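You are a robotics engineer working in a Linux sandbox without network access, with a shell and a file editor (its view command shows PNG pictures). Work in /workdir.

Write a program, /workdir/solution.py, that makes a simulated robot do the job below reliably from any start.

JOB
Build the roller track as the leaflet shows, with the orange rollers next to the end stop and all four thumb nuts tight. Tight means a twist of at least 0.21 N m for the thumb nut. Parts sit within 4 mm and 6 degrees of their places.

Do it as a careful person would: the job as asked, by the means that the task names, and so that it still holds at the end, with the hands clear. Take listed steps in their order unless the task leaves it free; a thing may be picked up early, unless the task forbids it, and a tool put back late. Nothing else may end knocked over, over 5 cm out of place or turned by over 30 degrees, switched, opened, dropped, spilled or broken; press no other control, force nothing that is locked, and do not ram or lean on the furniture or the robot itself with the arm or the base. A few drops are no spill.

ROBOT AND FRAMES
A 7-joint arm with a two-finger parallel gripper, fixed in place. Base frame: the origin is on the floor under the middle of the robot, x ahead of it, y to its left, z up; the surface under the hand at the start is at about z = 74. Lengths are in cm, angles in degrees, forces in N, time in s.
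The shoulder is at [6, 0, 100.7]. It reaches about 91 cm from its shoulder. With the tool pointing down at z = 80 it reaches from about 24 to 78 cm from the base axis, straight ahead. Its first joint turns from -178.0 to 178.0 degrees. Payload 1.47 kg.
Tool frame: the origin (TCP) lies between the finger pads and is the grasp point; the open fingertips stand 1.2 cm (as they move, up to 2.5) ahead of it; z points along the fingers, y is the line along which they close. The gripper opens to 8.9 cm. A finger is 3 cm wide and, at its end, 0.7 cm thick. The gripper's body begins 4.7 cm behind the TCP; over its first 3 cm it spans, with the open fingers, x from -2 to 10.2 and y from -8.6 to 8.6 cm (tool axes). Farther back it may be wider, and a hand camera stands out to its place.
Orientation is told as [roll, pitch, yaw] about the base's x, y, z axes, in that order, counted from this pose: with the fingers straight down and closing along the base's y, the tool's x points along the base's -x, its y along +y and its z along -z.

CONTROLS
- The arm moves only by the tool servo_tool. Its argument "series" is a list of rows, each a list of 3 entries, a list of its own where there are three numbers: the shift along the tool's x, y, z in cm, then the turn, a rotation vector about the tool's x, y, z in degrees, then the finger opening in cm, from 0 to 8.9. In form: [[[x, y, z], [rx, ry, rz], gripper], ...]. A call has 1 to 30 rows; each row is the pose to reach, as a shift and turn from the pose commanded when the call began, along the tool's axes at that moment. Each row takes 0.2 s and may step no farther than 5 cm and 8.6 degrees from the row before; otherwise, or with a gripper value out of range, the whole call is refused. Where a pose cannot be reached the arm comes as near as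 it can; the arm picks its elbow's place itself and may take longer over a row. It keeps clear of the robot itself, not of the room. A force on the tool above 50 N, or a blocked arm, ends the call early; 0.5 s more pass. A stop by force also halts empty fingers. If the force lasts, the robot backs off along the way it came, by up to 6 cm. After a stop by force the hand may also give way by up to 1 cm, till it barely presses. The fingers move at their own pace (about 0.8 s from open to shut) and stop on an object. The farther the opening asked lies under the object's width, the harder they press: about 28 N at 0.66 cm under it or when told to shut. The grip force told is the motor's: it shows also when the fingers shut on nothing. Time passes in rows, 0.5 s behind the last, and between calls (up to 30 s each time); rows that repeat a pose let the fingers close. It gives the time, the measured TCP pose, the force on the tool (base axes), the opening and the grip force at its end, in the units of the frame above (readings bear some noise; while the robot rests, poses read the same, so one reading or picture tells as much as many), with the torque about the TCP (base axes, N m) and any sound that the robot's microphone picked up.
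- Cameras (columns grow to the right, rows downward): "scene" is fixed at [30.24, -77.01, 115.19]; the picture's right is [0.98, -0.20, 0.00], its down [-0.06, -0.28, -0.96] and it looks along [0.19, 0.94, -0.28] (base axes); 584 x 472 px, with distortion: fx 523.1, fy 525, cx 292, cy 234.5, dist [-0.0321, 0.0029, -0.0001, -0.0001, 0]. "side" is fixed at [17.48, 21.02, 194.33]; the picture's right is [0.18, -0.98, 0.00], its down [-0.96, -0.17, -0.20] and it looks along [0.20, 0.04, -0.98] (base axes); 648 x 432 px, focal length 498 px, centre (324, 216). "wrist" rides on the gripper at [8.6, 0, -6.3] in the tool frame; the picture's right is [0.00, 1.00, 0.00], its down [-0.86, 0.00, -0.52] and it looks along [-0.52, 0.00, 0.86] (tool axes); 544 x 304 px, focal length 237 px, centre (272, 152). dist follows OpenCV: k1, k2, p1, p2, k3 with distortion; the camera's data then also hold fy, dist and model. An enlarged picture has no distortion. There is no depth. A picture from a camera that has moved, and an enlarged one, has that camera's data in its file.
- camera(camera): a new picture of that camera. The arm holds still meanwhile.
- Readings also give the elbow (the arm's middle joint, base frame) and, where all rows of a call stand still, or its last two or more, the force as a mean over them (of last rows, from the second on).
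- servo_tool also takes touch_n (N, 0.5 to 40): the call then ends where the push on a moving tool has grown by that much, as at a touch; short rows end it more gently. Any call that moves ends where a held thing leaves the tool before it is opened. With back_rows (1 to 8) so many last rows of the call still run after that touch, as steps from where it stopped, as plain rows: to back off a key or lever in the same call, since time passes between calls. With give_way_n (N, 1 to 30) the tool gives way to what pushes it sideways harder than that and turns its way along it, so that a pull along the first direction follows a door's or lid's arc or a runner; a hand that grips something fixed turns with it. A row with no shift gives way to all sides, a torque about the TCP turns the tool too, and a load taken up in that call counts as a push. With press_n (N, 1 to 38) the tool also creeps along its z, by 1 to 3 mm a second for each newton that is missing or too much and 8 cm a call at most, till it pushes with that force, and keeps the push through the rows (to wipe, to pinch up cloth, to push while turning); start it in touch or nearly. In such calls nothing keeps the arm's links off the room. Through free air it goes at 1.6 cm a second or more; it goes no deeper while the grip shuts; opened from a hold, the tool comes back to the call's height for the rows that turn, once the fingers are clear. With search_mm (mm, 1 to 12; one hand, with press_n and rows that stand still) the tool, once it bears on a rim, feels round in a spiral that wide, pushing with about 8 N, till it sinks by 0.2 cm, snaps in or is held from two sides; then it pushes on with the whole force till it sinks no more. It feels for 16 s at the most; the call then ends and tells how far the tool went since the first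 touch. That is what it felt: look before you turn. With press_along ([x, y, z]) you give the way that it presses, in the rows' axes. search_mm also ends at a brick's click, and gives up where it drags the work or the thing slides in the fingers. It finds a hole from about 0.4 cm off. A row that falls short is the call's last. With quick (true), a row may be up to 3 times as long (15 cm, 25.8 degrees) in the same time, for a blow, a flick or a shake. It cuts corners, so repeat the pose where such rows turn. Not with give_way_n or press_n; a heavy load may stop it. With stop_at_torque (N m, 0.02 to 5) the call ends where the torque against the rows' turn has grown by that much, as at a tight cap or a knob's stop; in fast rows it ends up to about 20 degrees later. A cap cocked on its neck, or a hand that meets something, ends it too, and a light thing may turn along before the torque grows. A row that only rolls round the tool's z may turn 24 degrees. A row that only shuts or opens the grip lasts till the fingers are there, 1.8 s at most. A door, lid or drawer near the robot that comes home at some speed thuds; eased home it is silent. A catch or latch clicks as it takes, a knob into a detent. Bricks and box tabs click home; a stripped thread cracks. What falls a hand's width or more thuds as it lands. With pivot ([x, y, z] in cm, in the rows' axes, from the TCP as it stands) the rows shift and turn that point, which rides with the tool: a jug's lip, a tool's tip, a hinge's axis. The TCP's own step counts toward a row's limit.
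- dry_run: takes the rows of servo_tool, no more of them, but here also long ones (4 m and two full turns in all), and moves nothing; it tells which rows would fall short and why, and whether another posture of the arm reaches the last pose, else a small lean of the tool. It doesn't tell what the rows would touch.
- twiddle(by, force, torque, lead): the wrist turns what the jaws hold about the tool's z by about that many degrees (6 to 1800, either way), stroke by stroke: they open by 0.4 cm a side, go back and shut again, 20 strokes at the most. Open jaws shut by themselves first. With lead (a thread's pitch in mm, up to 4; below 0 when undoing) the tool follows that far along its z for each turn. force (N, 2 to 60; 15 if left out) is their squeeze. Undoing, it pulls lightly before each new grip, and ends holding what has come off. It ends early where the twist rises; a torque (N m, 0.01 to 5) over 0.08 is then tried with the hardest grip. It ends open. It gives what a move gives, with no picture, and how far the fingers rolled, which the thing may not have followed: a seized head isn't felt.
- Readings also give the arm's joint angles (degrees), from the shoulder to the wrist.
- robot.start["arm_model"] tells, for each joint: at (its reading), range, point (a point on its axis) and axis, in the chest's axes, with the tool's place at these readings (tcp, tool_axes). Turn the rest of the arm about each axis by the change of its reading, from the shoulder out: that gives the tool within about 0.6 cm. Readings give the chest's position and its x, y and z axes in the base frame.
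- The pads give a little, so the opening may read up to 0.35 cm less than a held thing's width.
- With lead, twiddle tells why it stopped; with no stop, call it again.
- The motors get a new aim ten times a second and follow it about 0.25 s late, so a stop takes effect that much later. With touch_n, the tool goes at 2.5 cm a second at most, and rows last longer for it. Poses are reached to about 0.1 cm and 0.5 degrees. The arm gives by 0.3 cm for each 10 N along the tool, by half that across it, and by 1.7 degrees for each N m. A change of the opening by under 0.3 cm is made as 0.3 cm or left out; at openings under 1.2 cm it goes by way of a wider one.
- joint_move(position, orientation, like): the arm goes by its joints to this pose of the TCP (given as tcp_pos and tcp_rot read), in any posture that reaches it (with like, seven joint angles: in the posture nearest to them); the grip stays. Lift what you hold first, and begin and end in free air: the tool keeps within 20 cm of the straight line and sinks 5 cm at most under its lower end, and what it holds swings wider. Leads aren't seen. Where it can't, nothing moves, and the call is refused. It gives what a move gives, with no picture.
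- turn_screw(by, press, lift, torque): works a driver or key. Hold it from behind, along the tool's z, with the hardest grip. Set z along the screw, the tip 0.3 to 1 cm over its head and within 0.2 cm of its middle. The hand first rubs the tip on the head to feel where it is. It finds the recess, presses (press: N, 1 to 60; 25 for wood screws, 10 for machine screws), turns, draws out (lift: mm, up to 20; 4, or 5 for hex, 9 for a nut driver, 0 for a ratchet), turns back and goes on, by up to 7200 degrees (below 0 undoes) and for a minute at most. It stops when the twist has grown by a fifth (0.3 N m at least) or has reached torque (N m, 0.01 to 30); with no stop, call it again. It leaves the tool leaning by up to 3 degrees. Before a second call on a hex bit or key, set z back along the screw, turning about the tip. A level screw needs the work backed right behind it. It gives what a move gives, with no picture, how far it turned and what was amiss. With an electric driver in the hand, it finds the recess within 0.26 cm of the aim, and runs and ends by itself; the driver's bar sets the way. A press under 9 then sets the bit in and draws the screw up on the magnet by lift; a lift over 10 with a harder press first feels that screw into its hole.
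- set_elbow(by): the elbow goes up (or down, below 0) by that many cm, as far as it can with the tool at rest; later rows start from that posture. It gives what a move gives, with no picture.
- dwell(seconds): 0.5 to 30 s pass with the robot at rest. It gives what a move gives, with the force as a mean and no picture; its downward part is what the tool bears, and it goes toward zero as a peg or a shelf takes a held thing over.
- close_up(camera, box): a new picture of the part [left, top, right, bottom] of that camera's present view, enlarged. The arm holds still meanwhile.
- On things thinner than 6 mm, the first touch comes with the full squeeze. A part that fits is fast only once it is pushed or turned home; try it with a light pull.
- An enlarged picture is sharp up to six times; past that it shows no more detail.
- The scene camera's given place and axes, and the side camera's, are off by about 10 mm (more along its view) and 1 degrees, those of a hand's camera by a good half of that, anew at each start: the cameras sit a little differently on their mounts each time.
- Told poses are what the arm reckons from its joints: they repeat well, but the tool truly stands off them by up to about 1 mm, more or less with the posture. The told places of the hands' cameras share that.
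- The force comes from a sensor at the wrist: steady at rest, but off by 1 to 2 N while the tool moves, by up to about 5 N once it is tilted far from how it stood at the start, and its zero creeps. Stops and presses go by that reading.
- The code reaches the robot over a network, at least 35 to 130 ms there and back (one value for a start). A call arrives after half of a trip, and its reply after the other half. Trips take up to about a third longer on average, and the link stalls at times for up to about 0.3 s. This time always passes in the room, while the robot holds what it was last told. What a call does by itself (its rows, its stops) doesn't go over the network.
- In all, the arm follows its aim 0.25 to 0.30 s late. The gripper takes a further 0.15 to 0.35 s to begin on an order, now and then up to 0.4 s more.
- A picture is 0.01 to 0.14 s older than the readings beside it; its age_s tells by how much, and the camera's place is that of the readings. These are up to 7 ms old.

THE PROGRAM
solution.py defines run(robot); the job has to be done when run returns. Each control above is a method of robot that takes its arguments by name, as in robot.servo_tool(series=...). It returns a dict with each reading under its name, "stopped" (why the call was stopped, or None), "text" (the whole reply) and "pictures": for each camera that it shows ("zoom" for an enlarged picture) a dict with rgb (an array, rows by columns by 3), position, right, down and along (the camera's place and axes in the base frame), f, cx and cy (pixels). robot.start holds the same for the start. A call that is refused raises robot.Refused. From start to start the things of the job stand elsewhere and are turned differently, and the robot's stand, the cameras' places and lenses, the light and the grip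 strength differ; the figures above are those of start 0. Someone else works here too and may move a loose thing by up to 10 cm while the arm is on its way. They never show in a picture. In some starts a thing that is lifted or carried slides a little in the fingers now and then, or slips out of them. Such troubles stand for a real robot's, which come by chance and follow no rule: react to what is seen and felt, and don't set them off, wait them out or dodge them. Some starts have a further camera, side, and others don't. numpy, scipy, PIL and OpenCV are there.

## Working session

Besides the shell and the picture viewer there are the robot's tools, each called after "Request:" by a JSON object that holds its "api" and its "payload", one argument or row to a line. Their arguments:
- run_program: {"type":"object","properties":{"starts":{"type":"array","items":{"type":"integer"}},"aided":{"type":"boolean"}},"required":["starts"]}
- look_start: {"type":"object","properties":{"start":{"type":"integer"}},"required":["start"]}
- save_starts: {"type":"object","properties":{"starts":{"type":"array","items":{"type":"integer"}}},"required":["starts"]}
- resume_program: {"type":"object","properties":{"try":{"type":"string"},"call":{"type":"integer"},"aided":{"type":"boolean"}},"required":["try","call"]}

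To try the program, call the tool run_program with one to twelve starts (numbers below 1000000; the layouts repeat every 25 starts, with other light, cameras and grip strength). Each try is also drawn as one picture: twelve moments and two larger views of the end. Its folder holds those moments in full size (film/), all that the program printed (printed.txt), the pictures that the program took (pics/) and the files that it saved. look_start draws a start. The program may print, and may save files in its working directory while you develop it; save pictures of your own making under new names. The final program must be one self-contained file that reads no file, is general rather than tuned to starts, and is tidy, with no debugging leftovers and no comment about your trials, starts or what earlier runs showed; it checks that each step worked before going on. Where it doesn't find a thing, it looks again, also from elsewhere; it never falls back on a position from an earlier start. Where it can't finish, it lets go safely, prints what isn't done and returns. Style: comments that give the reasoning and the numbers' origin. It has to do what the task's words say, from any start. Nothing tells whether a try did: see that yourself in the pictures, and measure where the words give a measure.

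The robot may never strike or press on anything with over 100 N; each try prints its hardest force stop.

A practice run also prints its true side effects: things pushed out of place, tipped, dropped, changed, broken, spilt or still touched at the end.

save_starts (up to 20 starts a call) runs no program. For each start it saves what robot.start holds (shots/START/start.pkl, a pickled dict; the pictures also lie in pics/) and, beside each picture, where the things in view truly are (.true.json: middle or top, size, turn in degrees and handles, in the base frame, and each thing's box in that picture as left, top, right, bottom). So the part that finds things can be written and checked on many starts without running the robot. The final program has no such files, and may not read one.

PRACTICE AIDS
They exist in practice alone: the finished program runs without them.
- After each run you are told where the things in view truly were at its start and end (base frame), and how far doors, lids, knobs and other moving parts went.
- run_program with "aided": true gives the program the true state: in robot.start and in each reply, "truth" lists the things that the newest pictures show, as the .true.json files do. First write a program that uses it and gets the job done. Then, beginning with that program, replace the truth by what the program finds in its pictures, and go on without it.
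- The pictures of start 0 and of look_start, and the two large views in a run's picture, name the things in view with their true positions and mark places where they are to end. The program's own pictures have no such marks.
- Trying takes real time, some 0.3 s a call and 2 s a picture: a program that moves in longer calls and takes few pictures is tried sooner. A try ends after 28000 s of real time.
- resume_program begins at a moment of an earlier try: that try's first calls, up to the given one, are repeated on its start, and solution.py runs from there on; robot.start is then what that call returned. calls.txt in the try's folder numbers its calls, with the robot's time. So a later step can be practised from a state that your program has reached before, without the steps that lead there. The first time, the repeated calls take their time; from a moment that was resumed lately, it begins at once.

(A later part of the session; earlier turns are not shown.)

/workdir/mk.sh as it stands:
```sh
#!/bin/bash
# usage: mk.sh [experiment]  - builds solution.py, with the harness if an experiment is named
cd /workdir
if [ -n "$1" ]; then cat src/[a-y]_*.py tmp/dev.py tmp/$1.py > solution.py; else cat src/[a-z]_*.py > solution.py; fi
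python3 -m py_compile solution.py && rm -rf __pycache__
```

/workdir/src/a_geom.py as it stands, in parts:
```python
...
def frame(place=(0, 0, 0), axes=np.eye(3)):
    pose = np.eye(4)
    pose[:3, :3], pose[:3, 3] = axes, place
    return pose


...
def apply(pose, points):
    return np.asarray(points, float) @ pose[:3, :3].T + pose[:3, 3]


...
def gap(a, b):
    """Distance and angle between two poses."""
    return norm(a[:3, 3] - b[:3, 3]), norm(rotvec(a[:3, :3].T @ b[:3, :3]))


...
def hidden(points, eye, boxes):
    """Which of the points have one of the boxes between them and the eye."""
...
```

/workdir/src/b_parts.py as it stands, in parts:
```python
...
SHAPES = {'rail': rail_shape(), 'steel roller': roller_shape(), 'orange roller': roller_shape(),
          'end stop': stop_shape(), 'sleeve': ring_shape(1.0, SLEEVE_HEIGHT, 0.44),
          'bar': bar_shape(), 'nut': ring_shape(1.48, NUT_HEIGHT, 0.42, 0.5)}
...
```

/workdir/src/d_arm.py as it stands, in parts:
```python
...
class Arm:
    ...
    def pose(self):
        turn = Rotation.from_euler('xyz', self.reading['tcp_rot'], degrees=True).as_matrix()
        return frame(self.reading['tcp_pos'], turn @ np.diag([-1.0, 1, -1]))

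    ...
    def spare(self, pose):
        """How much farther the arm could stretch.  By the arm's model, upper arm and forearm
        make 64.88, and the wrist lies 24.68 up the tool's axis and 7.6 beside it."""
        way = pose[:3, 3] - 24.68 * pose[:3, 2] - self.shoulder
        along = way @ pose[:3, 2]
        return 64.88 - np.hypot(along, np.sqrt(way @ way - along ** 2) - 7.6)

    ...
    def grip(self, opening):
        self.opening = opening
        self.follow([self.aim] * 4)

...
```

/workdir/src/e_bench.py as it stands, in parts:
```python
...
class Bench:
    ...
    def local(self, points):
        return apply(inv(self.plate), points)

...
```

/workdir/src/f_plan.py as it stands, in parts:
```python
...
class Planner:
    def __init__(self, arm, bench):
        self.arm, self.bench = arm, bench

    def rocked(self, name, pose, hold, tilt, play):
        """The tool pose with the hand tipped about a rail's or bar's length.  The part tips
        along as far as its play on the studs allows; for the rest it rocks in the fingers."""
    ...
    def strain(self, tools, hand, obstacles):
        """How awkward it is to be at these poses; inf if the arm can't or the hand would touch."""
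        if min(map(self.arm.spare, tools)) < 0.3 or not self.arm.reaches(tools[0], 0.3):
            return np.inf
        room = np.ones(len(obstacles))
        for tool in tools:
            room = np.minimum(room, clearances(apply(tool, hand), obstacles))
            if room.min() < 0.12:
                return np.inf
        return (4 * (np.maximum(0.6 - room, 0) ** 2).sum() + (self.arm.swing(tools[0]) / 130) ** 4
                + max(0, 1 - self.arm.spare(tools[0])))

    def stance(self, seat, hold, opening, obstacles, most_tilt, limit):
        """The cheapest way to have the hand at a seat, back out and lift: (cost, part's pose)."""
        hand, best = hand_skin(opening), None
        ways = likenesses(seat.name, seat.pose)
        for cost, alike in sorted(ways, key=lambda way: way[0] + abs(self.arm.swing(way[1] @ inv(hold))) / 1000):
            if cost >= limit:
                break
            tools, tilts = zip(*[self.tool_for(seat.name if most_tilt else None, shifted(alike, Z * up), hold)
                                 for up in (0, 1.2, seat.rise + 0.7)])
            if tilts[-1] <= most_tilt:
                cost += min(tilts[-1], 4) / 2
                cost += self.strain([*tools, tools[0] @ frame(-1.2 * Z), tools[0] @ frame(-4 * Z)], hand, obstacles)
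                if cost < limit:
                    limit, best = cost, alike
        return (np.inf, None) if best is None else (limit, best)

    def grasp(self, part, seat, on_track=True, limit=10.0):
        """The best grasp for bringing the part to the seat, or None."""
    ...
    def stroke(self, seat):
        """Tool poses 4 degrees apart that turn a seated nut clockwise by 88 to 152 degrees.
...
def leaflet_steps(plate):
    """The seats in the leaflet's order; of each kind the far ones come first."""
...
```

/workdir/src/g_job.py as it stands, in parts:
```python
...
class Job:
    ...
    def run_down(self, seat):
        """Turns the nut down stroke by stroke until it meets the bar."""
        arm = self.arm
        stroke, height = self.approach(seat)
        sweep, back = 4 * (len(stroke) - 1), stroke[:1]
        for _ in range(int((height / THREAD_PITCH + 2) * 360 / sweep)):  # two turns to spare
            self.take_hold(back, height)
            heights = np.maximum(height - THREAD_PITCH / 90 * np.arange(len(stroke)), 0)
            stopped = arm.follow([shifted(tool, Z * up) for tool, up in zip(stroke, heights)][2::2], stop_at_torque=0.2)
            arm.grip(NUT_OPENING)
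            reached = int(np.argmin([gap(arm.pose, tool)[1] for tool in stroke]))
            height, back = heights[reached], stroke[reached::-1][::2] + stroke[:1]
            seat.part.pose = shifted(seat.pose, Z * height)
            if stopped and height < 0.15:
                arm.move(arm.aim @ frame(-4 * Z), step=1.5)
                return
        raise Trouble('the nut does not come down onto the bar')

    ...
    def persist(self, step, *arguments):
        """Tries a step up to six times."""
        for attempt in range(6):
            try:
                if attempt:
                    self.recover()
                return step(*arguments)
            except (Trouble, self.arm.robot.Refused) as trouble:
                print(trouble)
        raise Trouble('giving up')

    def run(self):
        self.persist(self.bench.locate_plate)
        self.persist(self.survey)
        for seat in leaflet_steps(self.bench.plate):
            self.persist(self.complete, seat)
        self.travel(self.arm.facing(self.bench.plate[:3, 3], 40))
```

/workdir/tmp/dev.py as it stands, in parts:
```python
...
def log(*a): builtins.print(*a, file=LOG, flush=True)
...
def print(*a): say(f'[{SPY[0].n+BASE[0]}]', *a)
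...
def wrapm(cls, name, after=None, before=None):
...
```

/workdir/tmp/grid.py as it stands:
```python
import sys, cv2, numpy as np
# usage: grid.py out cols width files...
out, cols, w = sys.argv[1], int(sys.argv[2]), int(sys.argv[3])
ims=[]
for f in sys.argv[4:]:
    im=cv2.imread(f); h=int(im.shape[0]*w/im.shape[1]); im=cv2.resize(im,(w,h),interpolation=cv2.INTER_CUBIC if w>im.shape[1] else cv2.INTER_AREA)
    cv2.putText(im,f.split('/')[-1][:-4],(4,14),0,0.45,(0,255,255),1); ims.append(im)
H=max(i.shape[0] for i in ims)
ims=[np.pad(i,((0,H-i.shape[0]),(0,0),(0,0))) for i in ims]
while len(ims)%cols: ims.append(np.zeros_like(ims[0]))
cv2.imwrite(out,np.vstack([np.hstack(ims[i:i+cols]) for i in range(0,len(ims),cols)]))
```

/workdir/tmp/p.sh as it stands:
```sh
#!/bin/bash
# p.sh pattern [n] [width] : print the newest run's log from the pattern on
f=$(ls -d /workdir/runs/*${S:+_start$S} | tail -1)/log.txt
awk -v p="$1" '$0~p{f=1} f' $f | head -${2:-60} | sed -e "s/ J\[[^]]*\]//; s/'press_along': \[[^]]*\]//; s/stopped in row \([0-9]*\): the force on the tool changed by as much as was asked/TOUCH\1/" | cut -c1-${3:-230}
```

View /workdir/tmp/g.png

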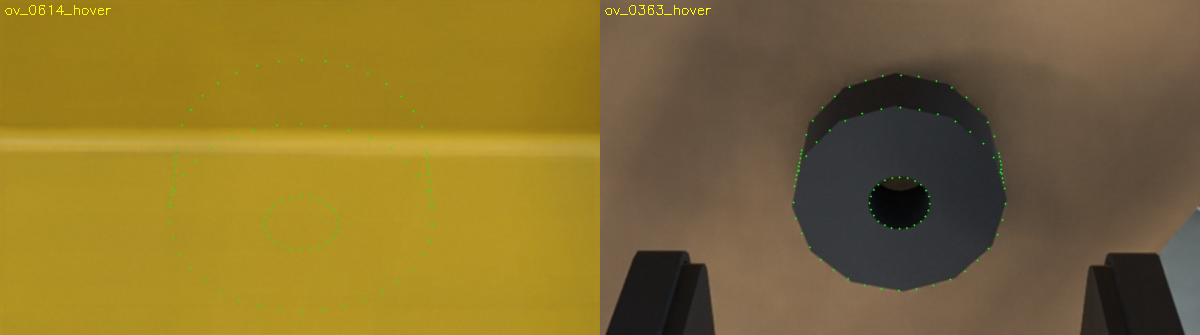

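```bash
cd /workdir && python3 - <<'E'
s=open('src/f_plan.py').read()
s=s.replace('''        self.arm, self.bench = arm, bench

    def rocked''','''        self.arm, self.bench = arm, bench
        self.shunned = []  # tool poses at which something went wrong

    def rocked''')
s=s.replace('''                + max(0, 1 - self.arm.spare(tools[0])))
''','''                + max(0, 1 - self.arm.spare(tools[0]))
                + sum(1.5 for pose in self.shunned if np.less(gap(pose, tools[0]), (6, 20)).all()))

    def blindness(self, tool, name, pose, obstacles):
        """The share of a part's top that is hidden from the camera just before and after the grip."""
        eye = apply(tool @ frame(-4 * Z), self.arm.tool_to_camera[:3, 3])
        marks = apply(pose, Z * SHAPES[name].half[2] + 0.7 * np.array([X, -X, Y, -Y]))
        return hidden(marks, eye, obstacles).mean()
''')
s=s.replace('''                if cost < limit:
                    limit, best = cost, alike
''','''                if cost < limit:
                    cost += 4 * self.blindness(tools[0], seat.name, alike, obstacles)
                if cost < limit:
                    limit, best = cost, alike
''')
open('src/f_plan.py','w').write(s)
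s=open('src/g_job.py').read()
s=s.replace("stroke[reached::-1][::2] + stroke[:1]","stroke[reached:0:-6] + stroke[:1]")
s=s.replace('''                print(trouble)
''','''                print(trouble)
                self.planner.shunned.append(self.arm.aim)
''')
s=s.replace('''        for seat in leaflet_steps(self.bench.plate):
            self.persist(self.complete, seat)
''','''        seats = leaflet_steps(self.bench.plate)
        for seat in seats:
            self.persist(self.complete, seat)
        for seat in seats[-4:]:  # a bar settles as its second nut is done up
            self.persist(self.pull_tight, seat)
''')
open('src/g_job.py','w').write(s)
E
cat >> tmp/dev.py <<'E'
def _tight(s, r, seat): log('TIGHT', s.bench.local(seat.pose[:3,3]))
wrapm(Job, 'pull_tight', _tight)
E
./mk.sh x0
```

```text
(no output)
```

Request:
{"api": "run_program", "payload": {
  "starts": [0,1,2,3,4,5,6,7,8,9,10,11],
  "aided": true
}}

```text
start 0: the program crashed; ended at 1065 s after 614 calls; force stops 0; side effects: track nut0 is still touched; picture: runs/029_start0/film.png
truly, at the start (base frame, cm): slotted side rail middle [22.8, 70.9, 75.8], turned 40.0 degrees; guide bar middle [25.1, 54.0, 74.8], turned 46.0 degrees; slotted side rail middle [26.9, 48.7, 75.8], turned 47.0 degrees; guide bar middle [22.5, 60.8, 74.8], turned 44.0 degrees; steel roller middle [69.9, -10.3, 76.2], turned 0.0 degrees; steel roller middle [74.0, -0.4, 76.2], turned 0.0 degrees; steel roller middle [76.1, 4.6, 76.2], turned 0.0 degrees; steel roller middle [80.2, 14.6, 76.2], turned 0.0 degrees; brake roller middle [71.9, -5.3, 76.2], turned 0.0 degrees; brake roller middle [78.1, 9.6, 76.2], turned 0.0 degrees; spacer sleeve middle [20.8, 28.8, 75.5], turned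 -58.0 degrees; spacer sleeve middle [37.2, 15.3, 75.5], turned -129.0 degrees; spacer sleeve middle [34.8, 25.6, 75.5], turned 39.0 degrees; spacer sleeve middle [54.3, 6.1, 75.5], turned -62.0 degrees; end stop middle [47.7, 7.7, 77.1], turned -44.0 degrees; thumb nut middle [20.1, 34.0, 74.8], turned 136.0 degrees
truly, at the end (base frame, cm): slotted side rail middle [45.3, 25.4, 76.6], turned -45.0 degrees; guide bar middle [57.3, 37.5, 82.2], turned -45.0 degrees; slotted side rail middle [57.4, 37.5, 76.6], turned -45.0 degrees; guide bar middle [45.3, 25.4, 82.2], turned -45.0 degrees; steel roller middle [43.3, 39.6, 77.5], turned -45.0 degrees; steel roller middle [46.3, 36.3, 77.5], turned -45.0 degrees; steel roller middle [49.7, 33.1, 77.5], turned -45.0 degrees; steel roller middle [53.0, 29.9, 77.5], turned -45.0 degrees; brake roller middle [56.2, 26.6, 77.5], turned -45.0 degrees; brake roller middle [59.3, 23.1, 77.5], turned -45.0 degrees; spacer sleeve middle [46.7, 48.1, 79.9], turned -38.0 degrees; spacer sleeve middle [67.9, 26.9, 79.9], turned -53.0 degrees; spacer sleeve middle [34.7, 36.1, 79.9], turned 39.0 degrees; spacer sleeve middle [55.8, 14.8, 79.9], turned -35.0 degrees; end stop middle [62.0, 20.9, 77.9], turned -45.0 degrees; thumb nut middle [46.7, 48.1, 86.1], turned 22.0 degrees
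[368] the nut is not in its place
[418] the nut does not go in
[466] the arm fell short
[513] the arm fell short
[560] the arm fell short
[614] the nut does not go in
Traceback (most recent call last):
  File "solution.py", line 1482, in run
    fresh(robot).run()
    ~~~~~~~~~~~~~~~~^^
  File "solution.py", line 1379, in run
    self.persist(self.complete, seat)
    ~~~~~~~~~~~~^^^^^^^^^^^^^^^^^^^^^
  File "solution.py", line 1372, in persist
    raise Trouble('giving up')
<run_path>.Trouble: giving up

start 1: the program crashed; ended at 275 s after 145 calls; force stops 0; side effects: none; picture: runs/029_start1/film.png
truly, at the start (base frame, cm): slotted side rail middle [62.5, 18.5, 75.8], turned 0.0 degrees; guide bar middle [60.8, 31.6, 74.8], turned 0.0 degrees; slotted side rail middle [59.9, 23.7, 75.8], turned 6.0 degrees; guide bar middle [60.3, 36.6, 74.8], turned 1.0 degrees; steel roller middle [54.6, -42.2, 76.2], turned 0.0 degrees; steel roller middle [65.4, -42.1, 76.2], turned 0.0 degrees; steel roller middle [70.8, -42.0, 76.2], turned 0.0 degrees; steel roller middle [81.6, -41.9, 76.2], turned 0.0 degrees; brake roller middle [60.0, -42.1, 76.2], turned 0.0 degrees; brake roller middle [76.2, -42.0, 76.2], turned 0.0 degrees; spacer sleeve middle [51.7, -5.8, 75.5], turned -60.0 degrees; spacer sleeve middle [54.1, 10.8, 75.5], turned 81.0 degrees; spacer sleeve middle [48.5, -16.9, 75.5], turned -112.0 degrees; spacer sleeve middle [52.0, -27.8, 75.5], turned -49.0 degrees; end stop middle [49.8, -11.7, 77.1], turned -97.0 degrees; thumb nut middle [46.5, 11.3, 74.8], turned -57.0 degrees
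truly, at the end (base frame, cm): slotted side rail middle [60.0, -4.0, 76.6], turned -90.0 degrees; guide bar middle [60.8, 31.6, 74.8], turned 0.0 degrees; slotted side rail middle [77.0, -4.0, 76.6], turned -90.0 degrees; guide bar middle [60.3, 36.6, 74.8], turned 1.0 degrees; steel roller middle [68.5, 7.5, 77.5], turned -90.0 degrees; steel roller middle [65.4, -42.1, 76.2], turned 170.0 degrees; steel roller middle [70.8, -42.0, 76.2], turned 170.0 degrees; steel roller middle [81.6, -41.9, 76.2], turned 170.0 degrees; brake roller middle [60.0, -42.1, 76.2], turned 170.0 degrees; brake roller middle [76.2, -42.0, 76.2], turned 170.0 degrees; spacer sleeve middle [51.7, -5.8, 75.5], turned -60.0 degrees; spacer sleeve middle [54.1, 10.8, 75.5], turned 81.0 degrees; spacer sleeve middle [48.5, -16.9, 75.5], turned -112.0 degrees; spacer sleeve middle [52.0, -27.8, 75.5], turned -49.0 degrees; end stop middle [49.8, -11.7, 77.1], turned -97.0 degrees; thumb nut middle [46.5, 11.3, 74.8], turned -57.0 degrees
[123] the steel roller is no longer where it was
[133] the arm fell short
[136] the arm fell short
[139] the arm fell short
[142] the arm fell short
[145] the arm fell short
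Traceback (most recent call last):
  File "solution.py", line 1482, in run
    fresh(robot).run()
    ~~~~~~~~~~~~~~~~^^
  File "solution.py", line 1379, in run
    self.persist(self.complete, seat)
    ~~~~~~~~~~~~^^^^^^^^^^^^^^^^^^^^^
  File "solution.py", line 1372, in persist
    raise Trouble('giving up')
<run_path>.Trouble: giving up

start 2: the program ran to its end; ended at 1930 s after 828 calls; force stops 0; side effects: none; picture: runs/029_start2/film.png
truly, at the start (base frame, cm): slotted side rail middle [63.1, 14.5, 75.8], turned 179.0 degrees; guide bar middle [62.5, 25.2, 74.8], turned 0.0 degrees; slotted side rail middle [63.3, 19.2, 75.8], turned 0.0 degrees; guide bar middle [58.5, 38.4, 74.8], turned 146.0 degrees; steel roller middle [49.4, -44.7, 76.2], turned 0.0 degrees; steel roller middle [60.2, -45.5, 76.2], turned 0.0 degrees; steel roller middle [65.6, -45.8, 76.2], turned 0.0 degrees; steel roller middle [76.4, -46.5, 76.2], turned 0.0 degrees; brake roller middle [54.8, -45.1, 76.2], turned 0.0 degrees; brake roller middle [71.0, -46.2, 76.2], turned 0.0 degrees; spacer sleeve middle [50.9, 7.5, 75.5], turned -76.0 degrees; spacer sleeve middle [42.7, -10.1, 75.5], turned 160.0 degrees; spacer sleeve middle [51.3, -26.2, 75.5], turned 17.0 degrees; spacer sleeve middle [54.9, -8.9, 75.5], turned 0.0 degrees; end stop middle [50.0, -31.8, 77.1], turned -91.0 degrees; thumb nut middle [53.4, -1.2, 74.8], turned -147.0 degrees
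truly, at the end (base frame, cm): slotted side rail middle [77.0, -9.1, 76.6], turned 90.0 degrees; guide bar middle [77.0, -9.1, 82.2], turned -90.0 degrees; slotted side rail middle [60.0, -9.1, 76.6], turned -90.0 degrees; guide bar middle [60.0, -9.1, 82.2], turned 90.0 degrees; steel roller middle [68.5, 2.4, 77.5], turned -90.0 degrees; steel roller middle [68.7, -2.2, 77.5], turned 90.0 degrees; steel roller middle [68.5, -6.8, 77.5], turned -90.0 degrees; steel roller middle [68.5, -11.3, 77.5], turned -90.0 degrees; brake roller middle [68.5, -16.0, 77.5], turned -90.0 degrees; brake roller middle [68.4, -20.7, 77.5], turned -90.0 degrees; spacer sleeve middle [77.0, -24.1, 79.9], turned -152.0 degrees; spacer sleeve middle [77.0, 5.9, 79.9], turned -125.0 degrees; spacer sleeve middle [60.0, -24.1, 79.9], turned 32.0 degrees; spacer sleeve middle [60.1, 6.0, 79.9], turned 17.0 degrees; end stop middle [68.5, -24.0, 77.9], turned -90.0 degrees; thumb nut middle [60.0, 6.0, 83.8], turned 141.0 degrees
[123] the steel roller is no longer where it was

start 3: the program crashed; ended at 199 s after 100 calls; force stops 0; side effects: track rail0 is still touched; picture: runs/029_start3/film.png
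truly, at the start (base frame, cm): slotted side rail middle [71.2, 29.6, 75.8], turned -1.0 degrees; guide bar middle [64.0, 40.4, 74.8], turned 0.0 degrees; slotted side rail middle [75.9, 34.7, 75.8], turned -179.0 degrees; guide bar middle [68.5, 51.9, 74.8], turned 28.0 degrees; steel roller middle [56.9, -33.2, 76.2], turned 0.0 degrees; steel roller middle [67.6, -31.7, 76.2], turned 0.0 degrees; steel roller middle [73.0, -31.0, 76.2], turned 0.0 degrees; steel roller middle [83.7, -29.5, 76.2], turned 0.0 degrees; brake roller middle [62.3, -32.4, 76.2], turned 0.0 degrees; brake roller middle [78.4, -30.2, 76.2], turned 0.0 degrees; spacer sleeve middle [48.1, -3.0, 75.5], turned -176.0 degrees; spacer sleeve middle [61.7, -15.6, 75.5], turned 156.0 degrees; spacer sleeve middle [59.9, 23.7, 75.5], turned 38.0 degrees; spacer sleeve middle [68.4, -14.5, 75.5], turned -103.0 degrees; end stop middle [55.3, -11.1, 77.1], turned 11.0 degrees; thumb nut middle [51.8, 23.1, 74.8], turned 15.0 degrees
truly, at the end (base frame, cm): slotted side rail middle [69.1, 28.6, 80.4], turned -1.0 degrees; guide bar middle [64.0, 40.4, 74.8], turned 0.0 degrees; slotted side rail middle [75.9, 34.7, 75.8], turned -179.0 degrees; guide bar middle [68.5, 51.9, 74.8], turned 28.0 degrees; steel roller middle [56.9, -33.2, 76.2], turned 0.0 degrees; steel roller middle [67.6, -31.7, 76.2], turned 0.0 degrees; steel roller middle [73.0, -31.0, 76.2], turned 0.0 degrees; steel roller middle [83.7, -29.5, 76.2], turned 0.0 degrees; brake roller middle [62.3, -32.4, 76.2], turned 0.0 degrees; brake roller middle [78.4, -30.2, 76.2], turned 0.0 degrees; spacer sleeve middle [48.1, -3.0, 75.5], turned -176.0 degrees; spacer sleeve middle [61.7, -15.6, 75.5], turned 156.0 degrees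; spacer sleeve middle [59.9, 23.7, 75.5], turned 38.0 degrees; spacer sleeve middle [68.4, -14.5, 75.5], turned -103.0 degrees; end stop middle [55.3, -11.1, 77.1], turned 11.0 degrees; thumb nut middle [51.8, 23.1, 74.8], turned 15.0 degrees
[89] the rail does not go in
[96] the arm fell short
[97] the rail is stuck
[98] the rail is stuck
[99] the rail is stuck
[100] the rail is stuck
Traceback (most recent call last):
  File "solution.py", line 1482, in run
    fresh(robot).run()
    ~~~~~~~~~~~~~~~~^^
  File "solution.py", line 1379, in run
    self.persist(self.complete, seat)
    ~~~~~~~~~~~~^^^^^^^^^^^^^^^^^^^^^
  File "solution.py", line 1372, in persist
    raise Trouble('giving up')
<run_path>.Trouble: giving up

start 4: the program crashed; ended at 629 s after 435 calls; force stops 0; side effects: none; picture: runs/029_start4/film.png
truly, at the start (base frame, cm): slotted side rail middle [60.7, 8.7, 75.8], turned 6.0 degrees; guide bar middle [62.6, 20.0, 74.8], turned 1.0 degrees; slotted side rail middle [70.5, 15.5, 75.8], turned 0.0 degrees; guide bar middle [63.8, 26.3, 74.8], turned -7.0 degrees; steel roller middle [49.4, -53.4, 76.2], turned 0.0 degrees; steel roller middle [60.1, -51.9, 76.2], turned 0.0 degrees; steel roller middle [65.4, -51.1, 76.2], turned 0.0 degrees; steel roller middle [76.1, -49.6, 76.2], turned 0.0 degrees; brake roller middle [54.7, -52.6, 76.2], turned 0.0 degrees; brake roller middle [70.8, -50.3, 76.2], turned 0.0 degrees; spacer sleeve middle [48.3, -10.5, 75.5], turned 86.0 degrees; spacer sleeve middle [42.4, -2.8, 75.5], turned 151.0 degrees; spacer sleeve middle [54.7, -3.2, 75.5], turned -63.0 degrees; spacer sleeve middle [53.0, -33.5, 75.5], turned 9.0 degrees; end stop middle [49.9, -27.1, 77.1], turned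 75.0 degrees; thumb nut middle [47.9, 1.1, 74.8], turned 143.0 degrees
truly, at the end (base frame, cm): slotted side rail middle [77.0, -14.0, 76.6], turned 90.0 degrees; guide bar middle [62.6, 20.0, 74.8], turned 1.0 degrees; slotted side rail middle [60.0, -14.0, 76.6], turned -90.0 degrees; guide bar middle [63.8, 26.3, 74.8], turned -7.0 degrees; steel roller middle [68.4, -2.5, 77.5], turned -90.0 degrees; steel roller middle [68.5, -7.1, 77.5], turned -90.0 degrees; steel roller middle [65.5, -51.1, 76.2], turned -179.0 degrees; steel roller middle [76.2, -49.6, 76.2], turned -179.0 degrees; brake roller middle [54.8, -52.6, 76.2], turned -179.0 degrees; brake roller middle [70.8, -50.3, 76.2], turned -179.0 degrees; spacer sleeve middle [48.3, -10.5, 75.5], turned 86.0 degrees; spacer sleeve middle [42.4, -2.8, 75.5], turned 151.0 degrees; spacer sleeve middle [54.7, -3.2, 75.5], turned -63.0 degrees; spacer sleeve middle [53.0, -33.5, 75.5], turned 9.0 degrees; end stop middle [49.9, -27.1, 77.1], turned 75.0 degrees; thumb nut middle [47.9, 1.1, 74.8], turned 143.0 degrees
[101] the steel roller is no longer where it was
[138] the steel roller is no longer where it was
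[175] the steel roller is no longer where it was
[250] the steel roller is no longer where it was
[287] the steel roller is no longer where it was
[324] the steel roller is no longer where it was
[361] the steel roller is no longer where it was
[398] the steel roller is no longer where it was
[435] the steel roller is no longer where it was
Traceback (most recent call last):
  File "solution.py", line 1482, in run
    fresh(robot).run()
    ~~~~~~~~~~~~~~~~^^
  File "solution.py", line 1379, in run
    self.persist(self.complete, seat)
    ~~~~~~~~~~~~^^^^^^^^^^^^^^^^^^^^^
  File "solution.py", line 1372, in persist
    raise Trouble('giving up')
<run_path>.Trouble: giving up

start 5: the program crashed; ended at 254 s after 146 calls; force stops 0; side effects: none; picture: runs/029_start5/film.png
truly, at the start (base frame, cm): slotted side rail middle [63.1, 14.7, 75.8], turned 178.0 degrees; guide bar middle [62.5, 40.1, 74.8], turned 172.0 degrees; slotted side rail middle [55.8, 20.2, 75.8], turned 1.0 degrees; guide bar middle [72.6, 29.0, 74.8], turned 0.0 degrees; steel roller middle [51.3, -37.6, 76.2], turned 0.0 degrees; steel roller middle [62.0, -39.0, 76.2], turned 0.0 degrees; steel roller middle [67.4, -39.7, 76.2], turned 0.0 degrees; steel roller middle [78.1, -41.2, 76.2], turned 0.0 degrees; brake roller middle [56.7, -38.3, 76.2], turned 0.0 degrees; brake roller middle [72.7, -40.5, 76.2], turned 0.0 degrees; spacer sleeve middle [51.4, 32.5, 75.5], turned 109.0 degrees; spacer sleeve middle [48.9, 8.5, 75.5], turned -21.0 degrees; spacer sleeve middle [42.7, -38.5, 75.5], turned 176.0 degrees; spacer sleeve middle [40.6, -19.0, 75.5], turned 94.0 degrees; end stop middle [45.5, -23.5, 77.1], turned 0.0 degrees; thumb nut middle [42.2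, 9.6, 74.8], turned -162.0 degrees
truly, at the end (base frame, cm): slotted side rail middle [55.0, -9.0, 76.6], turned 90.0 degrees; guide bar middle [62.5, 40.1, 74.8], turned 172.0 degrees; slotted side rail middle [72.0, -9.0, 76.6], turned -90.0 degrees; guide bar middle [72.6, 29.0, 74.8], turned 0.0 degrees; steel roller middle [51.3, -37.6, 76.2], turned 0.0 degrees; steel roller middle [62.0, -39.0, 76.2], turned 0.0 degrees; steel roller middle [67.4, -39.7, 76.2], turned 0.0 degrees; steel roller middle [78.1, -41.2, 76.2], turned 0.0 degrees; brake roller middle [56.7, -38.3, 76.2], turned 0.0 degrees; brake roller middle [72.7, -40.5, 76.2], turned 0.0 degrees; spacer sleeve middle [51.4, 32.5, 75.5], turned 109.0 degrees; spacer sleeve middle [48.9, 8.5, 75.5], turned -21.0 degrees; spacer sleeve middle [42.7, -38.5, 75.5], turned 176.0 degrees; spacer sleeve middle [40.6, -19.0, 75.5], turned 94.0 degrees; end stop middle [45.5, -23.5, 77.1], turned 0.0 degrees; thumb nut middle [42.2, 9.6, 74.8], turned -162.0 degrees
[110] the steel roller is no longer where it was
[134] the arm fell short
[137] the arm fell short
[140] the arm fell short
[143] the arm fell short
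[146] the arm fell short
Traceback (most recent call last):
  File "solution.py", line 1482, in run
    fresh(robot).run()
    ~~~~~~~~~~~~~~~~^^
  File "solution.py", line 1379, in run
    self.persist(self.complete, seat)
    ~~~~~~~~~~~~^^^^^^^^^^^^^^^^^^^^^
  File "solution.py", line 1372, in persist
    raise Trouble('giving up')
<run_path>.Trouble: giving up

start 6: the program crashed; ended at 301 s after 141 calls; force stops 0; side effects: none; picture: runs/029_start6/film.png
truly, at the start (base frame, cm): slotted side rail middle [59.5, 25.6, 75.8], turned -4.0 degrees; guide bar middle [63.2, 36.3, 74.8], turned 3.0 degrees; slotted side rail middle [69.6, 48.4, 75.8], turned -172.0 degrees; guide bar middle [63.9, 41.9, 74.8], turned 1.0 degrees; steel roller middle [54.6, -41.5, 76.2], turned 0.0 degrees; steel roller middle [64.4, -37.0, 76.2], turned 0.0 degrees; steel roller middle [69.3, -34.7, 76.2], turned 0.0 degrees; steel roller middle [79.1, -30.2, 76.2], turned 0.0 degrees; brake roller middle [59.5, -39.3, 76.2], turned 0.0 degrees; brake roller middle [74.2, -32.4, 76.2], turned 0.0 degrees; spacer sleeve middle [45.4, -7.0, 75.5], turned 116.0 degrees; spacer sleeve middle [59.8, 30.8, 75.5], turned 27.0 degrees; spacer sleeve middle [55.0, 19.2, 75.5], turned -170.0 degrees; spacer sleeve middle [53.0, 0.1, 75.5], turned -4.0 degrees; end stop middle [52.2, -14.9, 77.1], turned -22.0 degrees; thumb nut middle [50.6, 17.1, 74.8], turned -97.0 degrees
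truly, at the end (base frame, cm): slotted side rail middle [59.2, 25.5, 75.8], turned -4.0 degrees; guide bar middle [63.2, 36.3, 74.8], turned 3.0 degrees; slotted side rail middle [69.6, 48.4, 75.8], turned -172.0 degrees; guide bar middle [63.9, 41.9, 74.8], turned 1.0 degrees; steel roller middle [54.6, -41.5, 76.2], turned 0.0 degrees; steel roller middle [64.4, -37.0, 76.2], turned 0.0 degrees; steel roller middle [69.3, -34.7, 76.2], turned 0.0 degrees; steel roller middle [79.1, -30.2, 76.2], turned 0.0 degrees; brake roller middle [59.5, -39.3, 76.2], turned 0.0 degrees; brake roller middle [74.2, -32.4, 76.2], turned 0.0 degrees; spacer sleeve middle [45.4, -7.0, 75.5], turned 116.0 degrees; spacer sleeve middle [59.8, 30.8, 75.5], turned 27.0 degrees; spacer sleeve middle [55.0, 19.2, 75.5], turned -170.0 degrees; spacer sleeve middle [53.0, 0.1, 75.5], turned -4.0 degrees; end stop middle [52.2, -14.9, 77.1], turned -22.0 degrees; thumb nut middle [50.6, 17.1, 74.8], turned -97.0 degrees
[79] the rail does not go in
[92] the rail is no longer where it was
[115] the rail does not go in
[127] the rail is no longer where it was
[134] the rail is no longer where it was
[141] the rail is no longer where it was
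Traceback (most recent call last):
  File "solution.py", line 1482, in run
    fresh(robot).run()
    ~~~~~~~~~~~~~~~~^^
  File "solution.py", line 1379, in run
    self.persist(self.complete, seat)
    ~~~~~~~~~~~~^^^^^^^^^^^^^^^^^^^^^
  File "solution.py", line 1372, in persist
    raise Trouble('giving up')
<run_path>.Trouble: giving up

start 7: the program crashed; ended at 1195 s after 751 calls; force stops 0; side effects: none; picture: runs/029_start7/film.png
truly, at the start (base frame, cm): slotted side rail middle [18.0, 66.9, 75.8], turned 48.0 degrees; guide bar middle [25.6, 51.6, 74.8], turned 38.0 degrees; slotted side rail middle [27.2, 43.2, 75.8], turned 47.0 degrees; guide bar middle [25.7, 62.9, 74.8], turned 45.0 degrees; steel roller middle [67.8, -11.0, 76.2], turned 0.0 degrees; steel roller middle [72.7, -1.4, 76.2], turned 0.0 degrees; steel roller middle [75.2, 3.4, 76.2], turned 0.0 degrees; steel roller middle [80.2, 13.0, 76.2], turned 0.0 degrees; brake roller middle [70.3, -6.2, 76.2], turned 0.0 degrees; brake roller middle [77.7, 8.2, 76.2], turned 0.0 degrees; spacer sleeve middle [45.5, 14.6, 75.5], turned -28.0 degrees; spacer sleeve middle [29.5, 28.9, 75.5], turned -52.0 degrees; spacer sleeve middle [40.4, 21.6, 75.5], turned -167.0 degrees; spacer sleeve middle [64.0, 14.5, 75.5], turned -33.0 degrees; end stop middle [50.8, 5.0, 77.1], turned 63.0 degrees; thumb nut middle [28.7, 35.1, 74.8], turned -144.0 degrees
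truly, at the end (base frame, cm): slotted side rail middle [45.3, 25.4, 76.6], turned -45.0 degrees; guide bar middle [53.9, 37.7, 79.7], turned -37.0 degrees; slotted side rail middle [57.3, 37.5, 76.6], turned -45.0 degrees; guide bar middle [57.3, 37.4, 82.2], turned -45.0 degrees; steel roller middle [43.2, 39.5, 77.5], turned -45.0 degrees; steel roller middle [46.3, 36.3, 77.5], turned -45.0 degrees; steel roller middle [49.8, 33.1, 77.5], turned -45.0 degrees; steel roller middle [53.0, 29.9, 77.5], turned -45.0 degrees; brake roller middle [56.2, 26.5, 77.5], turned -45.0 degrees; brake roller middle [59.4, 23.2, 77.5], turned -45.0 degrees; spacer sleeve middle [34.7, 36.1, 79.9], turned 2.0 degrees; spacer sleeve middle [46.7, 48.1, 79.9], turned -4.0 degrees; spacer sleeve middle [67.9, 26.9, 79.9], turned -111.0 degrees; spacer sleeve middle [55.9, 14.9, 79.9], turned 28.0 degrees; end stop middle [61.9, 20.9, 77.9], turned 135.0 degrees; thumb nut middle [28.7, 35.1, 74.8], turned -144.0 degrees
[296] the sleeve is no longer where it was
[303] the sleeve is no longer where it was
[330] the bar is no longer where it was
[357] the bar is not in its place
[441] no bar is to be seen
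[503] no bar is to be seen
[565] no bar is to be seen
[627] no bar is to be seen
[689] no bar is to be seen
[751] no bar is to be seen
Traceback (most recent call last):
  File "solution.py", line 1482, in run
    fresh(robot).run()
    ~~~~~~~~~~~~~~~~^^
  File "solution.py", line 1379, in run
    self.persist(self.complete, seat)
    ~~~~~~~~~~~~^^^^^^^^^^^^^^^^^^^^^
  File "solution.py", line 1372, in persist
    raise Trouble('giving up')
<run_path>.Trouble: giving up

start 8: the program crashed; ended at 224 s after 132 calls; force stops 0; side effects: none; picture: runs/029_start8/film.png
truly, at the start (base frame, cm): slotted side rail middle [58.9, 24.7, 75.8], turned 178.0 degrees; guide bar middle [64.2, 35.4, 74.8], turned 1.0 degrees; slotted side rail middle [68.5, 29.6, 75.8], turned 2.0 degrees; guide bar middle [57.9, 40.7, 74.8], turned 1.0 degrees; steel roller middle [53.2, -33.7, 76.2], turned 180.0 degrees; steel roller middle [63.8, -35.7, 76.2], turned 180.0 degrees; steel roller middle [69.1, -36.7, 76.2], turned 180.0 degrees; steel roller middle [79.7, -38.7, 76.2], turned 180.0 degrees; brake roller middle [58.5, -34.7, 76.2], turned 180.0 degrees; brake roller middle [74.4, -37.7, 76.2], turned 180.0 degrees; spacer sleeve middle [47.3, 46.3, 75.5], turned 41.0 degrees; spacer sleeve middle [49.6, -2.7, 75.5], turned 48.0 degrees; spacer sleeve middle [45.2, -11.2, 75.5], turned 55.0 degrees; spacer sleeve middle [55.3, -20.1, 75.5], turned -76.0 degrees; end stop middle [41.1, -26.4, 77.1], turned 147.0 degrees; thumb nut middle [39.8, 19.1, 74.8], turned -79.0 degrees
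truly, at the end (base frame, cm): slotted side rail middle [73.1, -2.8, 76.6], turned -88.0 degrees; guide bar middle [64.2, 35.4, 74.8], turned 1.0 degrees; slotted side rail middle [68.5, 29.6, 75.8], turned 2.0 degrees; guide bar middle [57.9, 40.7, 74.8], turned 1.0 degrees; steel roller middle [53.2, -33.7, 76.2], turned 180.0 degrees; steel roller middle [63.8, -35.7, 76.2], turned 180.0 degrees; steel roller middle [69.1, -36.7, 76.2], turned 180.0 degrees; steel roller middle [79.7, -38.7, 76.2], turned 180.0 degrees; brake roller middle [58.5, -34.7, 76.2], turned 180.0 degrees; brake roller middle [74.4, -37.7, 76.2], turned 180.0 degrees; spacer sleeve middle [47.3, 46.3, 75.5], turned 41.0 degrees; spacer sleeve middle [49.6, -2.7, 75.5], turned 48.0 degrees; spacer sleeve middle [45.2, -11.2, 75.5], turned 55.0 degrees; spacer sleeve middle [55.3, -20.1, 75.5], turned -76.0 degrees; end stop middle [41.1, -26.4, 77.1], turned 147.0 degrees; thumb nut middle [39.8, 19.1, 74.8], turned -79.0 degrees
[63] the rail is no longer where it was
[94] the rail is not in its place
[123] the arm fell short
[126] the arm fell short
[129] the arm fell short
[132] the arm fell short
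Traceback (most recent call last):
  File "solution.py", line 1482, in run
    fresh(robot).run()
    ~~~~~~~~~~~~~~~~^^
  File "solution.py", line 1379, in run
    self.persist(self.complete, seat)
    ~~~~~~~~~~~~^^^^^^^^^^^^^^^^^^^^^
  File "solution.py", line 1372, in persist
    raise Trouble('giving up')
<run_path>.Trouble: giving up

start 9: the program crashed; ended at 690 s after 377 calls; force stops 0; side effects: none; picture: runs/029_start9/film.png
truly, at the start (base frame, cm): slotted side rail middle [60.7, 12.1, 75.8], turned 1.0 degrees; guide bar middle [65.2, 43.5, 74.8], turned 13.0 degrees; slotted side rail middle [62.7, 19.6, 75.8], turned 0.0 degrees; guide bar middle [54.8, 32.6, 74.8], turned -179.0 degrees; steel roller middle [47.3, -43.0, 76.2], turned 0.0 degrees; steel roller middle [58.0, -42.5, 76.2], turned 0.0 degrees; steel roller middle [63.4, -42.2, 76.2], turned 0.0 degrees; steel roller middle [74.2, -41.7, 76.2], turned 0.0 degrees; brake roller middle [52.6, -42.8, 76.2], turned 0.0 degrees; brake roller middle [68.8, -41.9, 76.2], turned 0.0 degrees; spacer sleeve middle [46.1, -10.7, 75.5], turned -143.0 degrees; spacer sleeve middle [74.1, 26.4, 75.5], turned -170.0 degrees; spacer sleeve middle [58.1, -29.8, 75.5], turned 133.0 degrees; spacer sleeve middle [40.7, -6.0, 75.5], turned -50.0 degrees; end stop middle [43.8, -21.1, 77.1], turned -174.0 degrees; thumb nut middle [40.7, 13.2, 74.8], turned 167.0 degrees
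truly, at the end (base frame, cm): slotted side rail middle [72.1, -9.0, 76.6], turned -90.0 degrees; guide bar middle [65.2, 43.5, 74.8], turned 13.0 degrees; slotted side rail middle [55.0, -9.0, 76.6], turned -90.0 degrees; guide bar middle [54.8, 32.6, 74.8], turned -179.0 degrees; steel roller middle [63.6, 2.5, 77.5], turned -90.0 degrees; steel roller middle [63.6, -2.1, 77.5], turned -90.0 degrees; steel roller middle [63.5, -6.7, 77.5], turned 90.0 degrees; steel roller middle [63.7, -11.2, 77.5], turned -90.0 degrees; brake roller middle [63.5, -15.9, 77.5], turned -90.0 degrees; brake roller middle [63.6, -20.4, 77.5], turned -90.0 degrees; spacer sleeve middle [72.0, -24.0, 79.9], turned -173.0 degrees; spacer sleeve middle [74.1, 26.4, 75.5], turned -170.0 degrees; spacer sleeve middle [55.1, 6.0, 79.9], turned -157.0 degrees; spacer sleeve middle [72.0, 6.0, 79.9], turned -5.0 degrees; end stop middle [63.6, -24.0, 77.9], turned -89.0 degrees; thumb nut middle [40.7, 13.2, 74.8], turned 167.0 degrees
[103] the steel roller is no longer where it was
[110] the steel roller is no longer where it was
[186] the steel roller is no longer where it was
[348] the arm fell short
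[358] the arm fell short
[368] the arm fell short
[371] the arm fell short
[374] the arm fell short
[377] the arm fell short
Traceback (most recent call last):
  File "solution.py", line 1482, in run
    fresh(robot).run()
    ~~~~~~~~~~~~~~~~^^
  File "solution.py", line 1379, in run
    self.persist(self.complete, seat)
    ~~~~~~~~~~~~^^^^^^^^^^^^^^^^^^^^^
  File "solution.py", line 1372, in persist
    raise Trouble('giving up')
<run_path>.Trouble: giving up

start 10: the program crashed; ended at 426 s after 279 calls; force stops 0; side effects: none; picture: runs/029_start10/film.png
truly, at the start (base frame, cm): slotted side rail middle [56.8, 26.7, 75.8], turned 1.0 degrees; guide bar middle [52.5, 40.2, 74.8], turned 0.0 degrees; slotted side rail middle [56.9, 33.9, 75.8], turned -7.0 degrees; guide bar middle [49.1, 54.6, 74.8], turned 39.0 degrees; steel roller middle [37.0, -30.4, 76.2], turned 0.0 degrees; steel roller middle [47.8, -29.2, 76.2], turned 0.0 degrees; steel roller middle [53.1, -28.6, 76.2], turned 0.0 degrees; steel roller middle [63.9, -27.4, 76.2], turned 0.0 degrees; brake roller middle [42.4, -29.8, 76.2], turned 0.0 degrees; brake roller middle [58.5, -28.0, 76.2], turned 0.0 degrees; spacer sleeve middle [40.6, 9.4, 75.5], turned -91.0 degrees; spacer sleeve middle [34.6, 7.1, 75.5], turned -53.0 degrees; spacer sleeve middle [52.8, -15.5, 75.5], turned 125.0 degrees; spacer sleeve middle [40.6, 4.3, 75.5], turned 139.0 degrees; end stop middle [42.4, -10.2, 77.1], turned -154.0 degrees; thumb nut middle [35.7, 27.5, 74.8], turned 156.0 degrees
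truly, at the end (base frame, cm): slotted side rail middle [67.0, 5.9, 76.6], turned 90.0 degrees; guide bar middle [52.5, 40.2, 74.8], turned 0.0 degrees; slotted side rail middle [50.0, 5.9, 76.6], turned 90.0 degrees; guide bar middle [49.1, 54.6, 74.8], turned 39.0 degrees; steel roller middle [58.5, 17.4, 77.5], turned -90.0 degrees; steel roller middle [47.8, -29.2, 76.2], turned 153.0 degrees; steel roller middle [53.1, -28.6, 76.2], turned 153.0 degrees; steel roller middle [63.9, -27.4, 76.2], turned 153.0 degrees; brake roller middle [42.4, -29.8, 76.2], turned 153.0 degrees; brake roller middle [58.5, -28.0, 76.2], turned 153.0 degrees; spacer sleeve middle [40.6, 9.4, 75.5], turned -91.0 degrees; spacer sleeve middle [34.6, 7.1, 75.5], turned -53.0 degrees; spacer sleeve middle [52.8, -15.5, 75.5], turned 125.0 degrees; spacer sleeve middle [40.6, 4.3, 75.5], turned 139.0 degrees; end stop middle [42.4, -10.2, 77.1], turned -154.0 degrees; thumb nut middle [35.7, 27.5, 74.8], turned 156.0 degrees
[122] the steel roller is no longer where it was
[159] the steel roller is no longer where it was
[196] the steel roller is no longer where it was
[233] the steel roller is no longer where it was
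[272] the steel roller is no longer where it was
[279] the steel roller is no longer where it was
Traceback (most recent call last):
  File "solution.py", line 1482, in run
    fresh(robot).run()
    ~~~~~~~~~~~~~~~~^^
  File "solution.py", line 1379, in run
    self.persist(self.complete, seat)
    ~~~~~~~~~~~~^^^^^^^^^^^^^^^^^^^^^
  File "solution.py", line 1372, in persist
    raise Trouble('giving up')
<run_path>.Trouble: giving up

start 11: the program crashed; ended at 329 s after 172 calls; force stops 0; side effects: none; picture: runs/029_start11/film.png
truly, at the start (base frame, cm): slotted side rail middle [55.1, 8.0, 75.8], turned -3.0 degrees; guide bar middle [51.8, 20.1, 74.8], turned 0.0 degrees; slotted side rail middle [59.5, 14.6, 75.8], turned 6.0 degrees; guide bar middle [61.8, 29.7, 74.8], turned 173.0 degrees; steel roller middle [45.3, -45.3, 76.2], turned 0.0 degrees; steel roller middle [55.6, -48.7, 76.2], turned 0.0 degrees; steel roller middle [60.7, -50.3, 76.2], turned 0.0 degrees; steel roller middle [71.0, -53.7, 76.2], turned 0.0 degrees; brake roller middle [50.4, -47.0, 76.2], turned 0.0 degrees; brake roller middle [65.8, -52.0, 76.2], turned 0.0 degrees; spacer sleeve middle [36.4, -19.9, 75.5], turned 122.0 degrees; spacer sleeve middle [37.6, -14.7, 75.5], turned -85.0 degrees; spacer sleeve middle [60.3, -34.7, 75.5], turned 44.0 degrees; spacer sleeve middle [33.7, -38.1, 75.5], turned 56.0 degrees; end stop middle [37.3, -31.9, 77.1], turned -86.0 degrees; thumb nut middle [42.8, -2.2, 74.8], turned 21.0 degrees
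truly, at the end (base frame, cm): slotted side rail middle [67.0, -14.1, 76.6], turned -90.0 degrees; guide bar middle [51.8, 20.1, 74.8], turned 0.0 degrees; slotted side rail middle [50.0, -14.1, 76.6], turned -90.0 degrees; guide bar middle [61.8, 29.7, 74.8], turned 173.0 degrees; steel roller middle [45.3, -45.3, 76.2], turned -18.0 degrees; steel roller middle [55.6, -48.7, 76.2], turned 164.0 degrees; steel roller middle [60.7, -50.3, 76.2], turned 164.0 degrees; steel roller middle [71.0, -53.7, 76.2], turned 164.0 degrees; brake roller middle [50.4, -47.0, 76.2], turned 164.0 degrees; brake roller middle [65.8, -52.0, 76.2], turned 164.0 degrees; spacer sleeve middle [36.4, -19.9, 75.5], turned 122.0 degrees; spacer sleeve middle [37.6, -14.7, 75.5], turned -85.0 degrees; spacer sleeve middle [60.3, -34.7, 75.5], turned 44.0 degrees; spacer sleeve middle [33.7, -38.1, 75.5], turned 56.0 degrees; end stop middle [37.3, -31.9, 77.1], turned -86.0 degrees; thumb nut middle [42.8, -2.2, 74.8], turned 21.0 degrees
[84] the rail is no longer where it was
[91] the rail is no longer where it was
[123] the steel roller is no longer where it was
[132] the steel roller is no longer where it was
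[141] the steel roller is no longer where it was
[151] the steel roller is no longer where it was
[163] stopped in row 8: the force on the tool changed by as much as was asked; the commanded pose now lies on the row's line, as far along as the tool got
[172] the steel roller is no longer where it was
Traceback (most recent call last):
  File "solution.py", line 1482, in run
    fresh(robot).run()
    ~~~~~~~~~~~~~~~~^^
  File "solution.py", line 1379, in run
    self.persist(self.complete, seat)
    ~~~~~~~~~~~~^^^^^^^^^^^^^^^^^^^^^
  File "solution.py", line 1372, in persist
    raise Trouble('giving up')
<run_path>.Trouble: giving up
```

```bash
cd /workdir; for s in 4 10 11 9 1 5; do echo "== $s"; grep -B3 'no longer' runs/029_start$s/log.txt | grep -v '^  #\|^--' | cut -c1-150 | head -12; done
```

```text
== 4
STATE 96
RECOGNISE 18 cpu1.9
SAY [101] the steel roller is no longer where it was
STATE 133
RECOGNISE 18 cpu1.9
SAY [138] the steel roller is no longer where it was
STATE 170
RECOGNISE 18 cpu2.1
SAY [175] the steel roller is no longer where it was
STATE 245
RECOGNISE 18 cpu1.9
SAY [250] the steel roller is no longer where it was
== 10
STATE 117
RECOGNISE 18 cpu2.0
SAY [122] the steel roller is no longer where it was
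STATE 154
RECOGNISE 18 cpu2.3
SAY [159] the steel roller is no longer where it was
STATE 191
RECOGNISE 18 cpu1.8
SAY [196] the steel roller is no longer where it was
STATE 228
RECOGNISE 18 cpu2.3
SAY [233] the steel roller is no longer where it was
== 11
PLAN rail at [-28.63   0.99   1.  ] p-0 tip[ 0.   0.  -0.6] r0/0 sw-9/-72 o3.2 cpu0.0
MEASURE rail loose [0.02 0.18 0.  ] [0.   0.   0.57] q0.12 TRUE[ 8.14 -0.55  0.01] yaw6.0 tilt0
SAY [84] the rail is no longer where it was
STATE 86
RECOGNISE 19 cpu1.8
SAY [91] the rail is no longer where it was
PLAN steel roller at [ 31.11 -14.07   1.35] p-0 tip[ 0.    0.   -0.87] r0/0 sw-59/3 o3.9000000000000004 cpu0.1
MEASURE steel roller loose [ 0.04 -0.1   0.  ] [0.   0.   0.39] q0.40 TRUE[ 0.91 -0.21  0.06] yaw0.0 tilt90
SAY [123] the steel roller is no longer where it was
PLAN steel roller at [ 30.95 -14.     1.35] p-0 tip[ 0.    0.   -0.87] r0/0 sw121/3 o3.9000000000000004 cpu0.5
MEASURE steel roller loose [-0.05  0.05  0.  ] [ 0.    0.   -0.02] q0.37 TRUE[ 0.84 -0.37  0.06] yaw0.0 tilt90
SAY [132] the steel roller is no longer where it was
== 9
PLAN steel roller at [ 34.09 -16.68   1.35] p-0 tip[ 0.    0.   -0.87] r0/0 sw-39/-3 o3.9000000000000004 cpu0.0
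MEASURE steel roller loose [0.02 0.14 0.  ] [0.   0.   0.15] q0.44 TRUE[0.51 0.01 0.  ] yaw0.0 tilt90
SAY [103] the steel roller is no longer where it was
STATE 105
RECOGNISE 18 cpu1.9
SAY [110] the steel roller is no longer where it was
PLAN steel roller at [33.16 -0.37  1.35] p-0 tip[ 0.    0.   -0.87] r0/0 sw-50/7 o3.9000000000000004 cpu0.1
MEASURE steel roller loose [-0.08  0.25  0.  ] [ 0.    0.   -0.03] q0.45 TRUE[ 0.4  -0.12  0.  ] yaw176.0 tilt90
SAY [186] the steel roller is no longer where it was
== 1
PLAN steel roller at [38.03 -2.94  1.35] p5 tip[ 0.06  0.   -0.73] r0/0 sw-56/-3 o3.9000000000000004 cpu0.4
MEASURE steel roller loose [-0.02  0.02  0.  ] [ 0.    0.   -0.07] q0.40 TRUE[-0.17 -0.09  0.07] yaw170.0 tilt90
SAY [123] the steel roller is no longer where it was
== 5
STATE 105
RECOGNISE 17 cpu1.8
SAY [110] the steel roller is no longer where it was
```

```bash
cd /workdir/runs && ls 029_start4/pics | sed -n '56,66p'; S=4 ../tmp/p.sh 'STATE 96' 5; python3 ../tmp/grid.py /workdir/tmp/g.png 3 600 029_start11/ov_0123_hover.jpg 029_start11/ov_0132_hover.jpg 029_start9/ov_0103_hover.jpg 029_start9/ov_0186_hover.jpg 029_start1/ov_0123_hover.jpg 029_start2/ov_0123_hover.jpg
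```

```text
044_zoom.png
047_zoom.json
047_zoom.png
048_zoom.json
048_zoom.png
049_zoom.json
049_zoom.png
050_zoom.json
050_zoom.png
052_zoom.json
052_zoom.png
STATE 96
  #97 t185 servo 22  p[ 36.2  -21.81  20.88] F[-1.5, -0.9, 0.7] M[0.13, -0.15, 0.12] w3.84 g0.0 
RECOGNISE 18 cpu1.9
SAY [101] the steel roller is no longer where it was
  #102 t189 servo 4  p[ 36.2  -21.81  20.88] F[-1.4, -0.8, 0.8] M[0.13, -0.14, 0.12] w4.45 g0.1 
```

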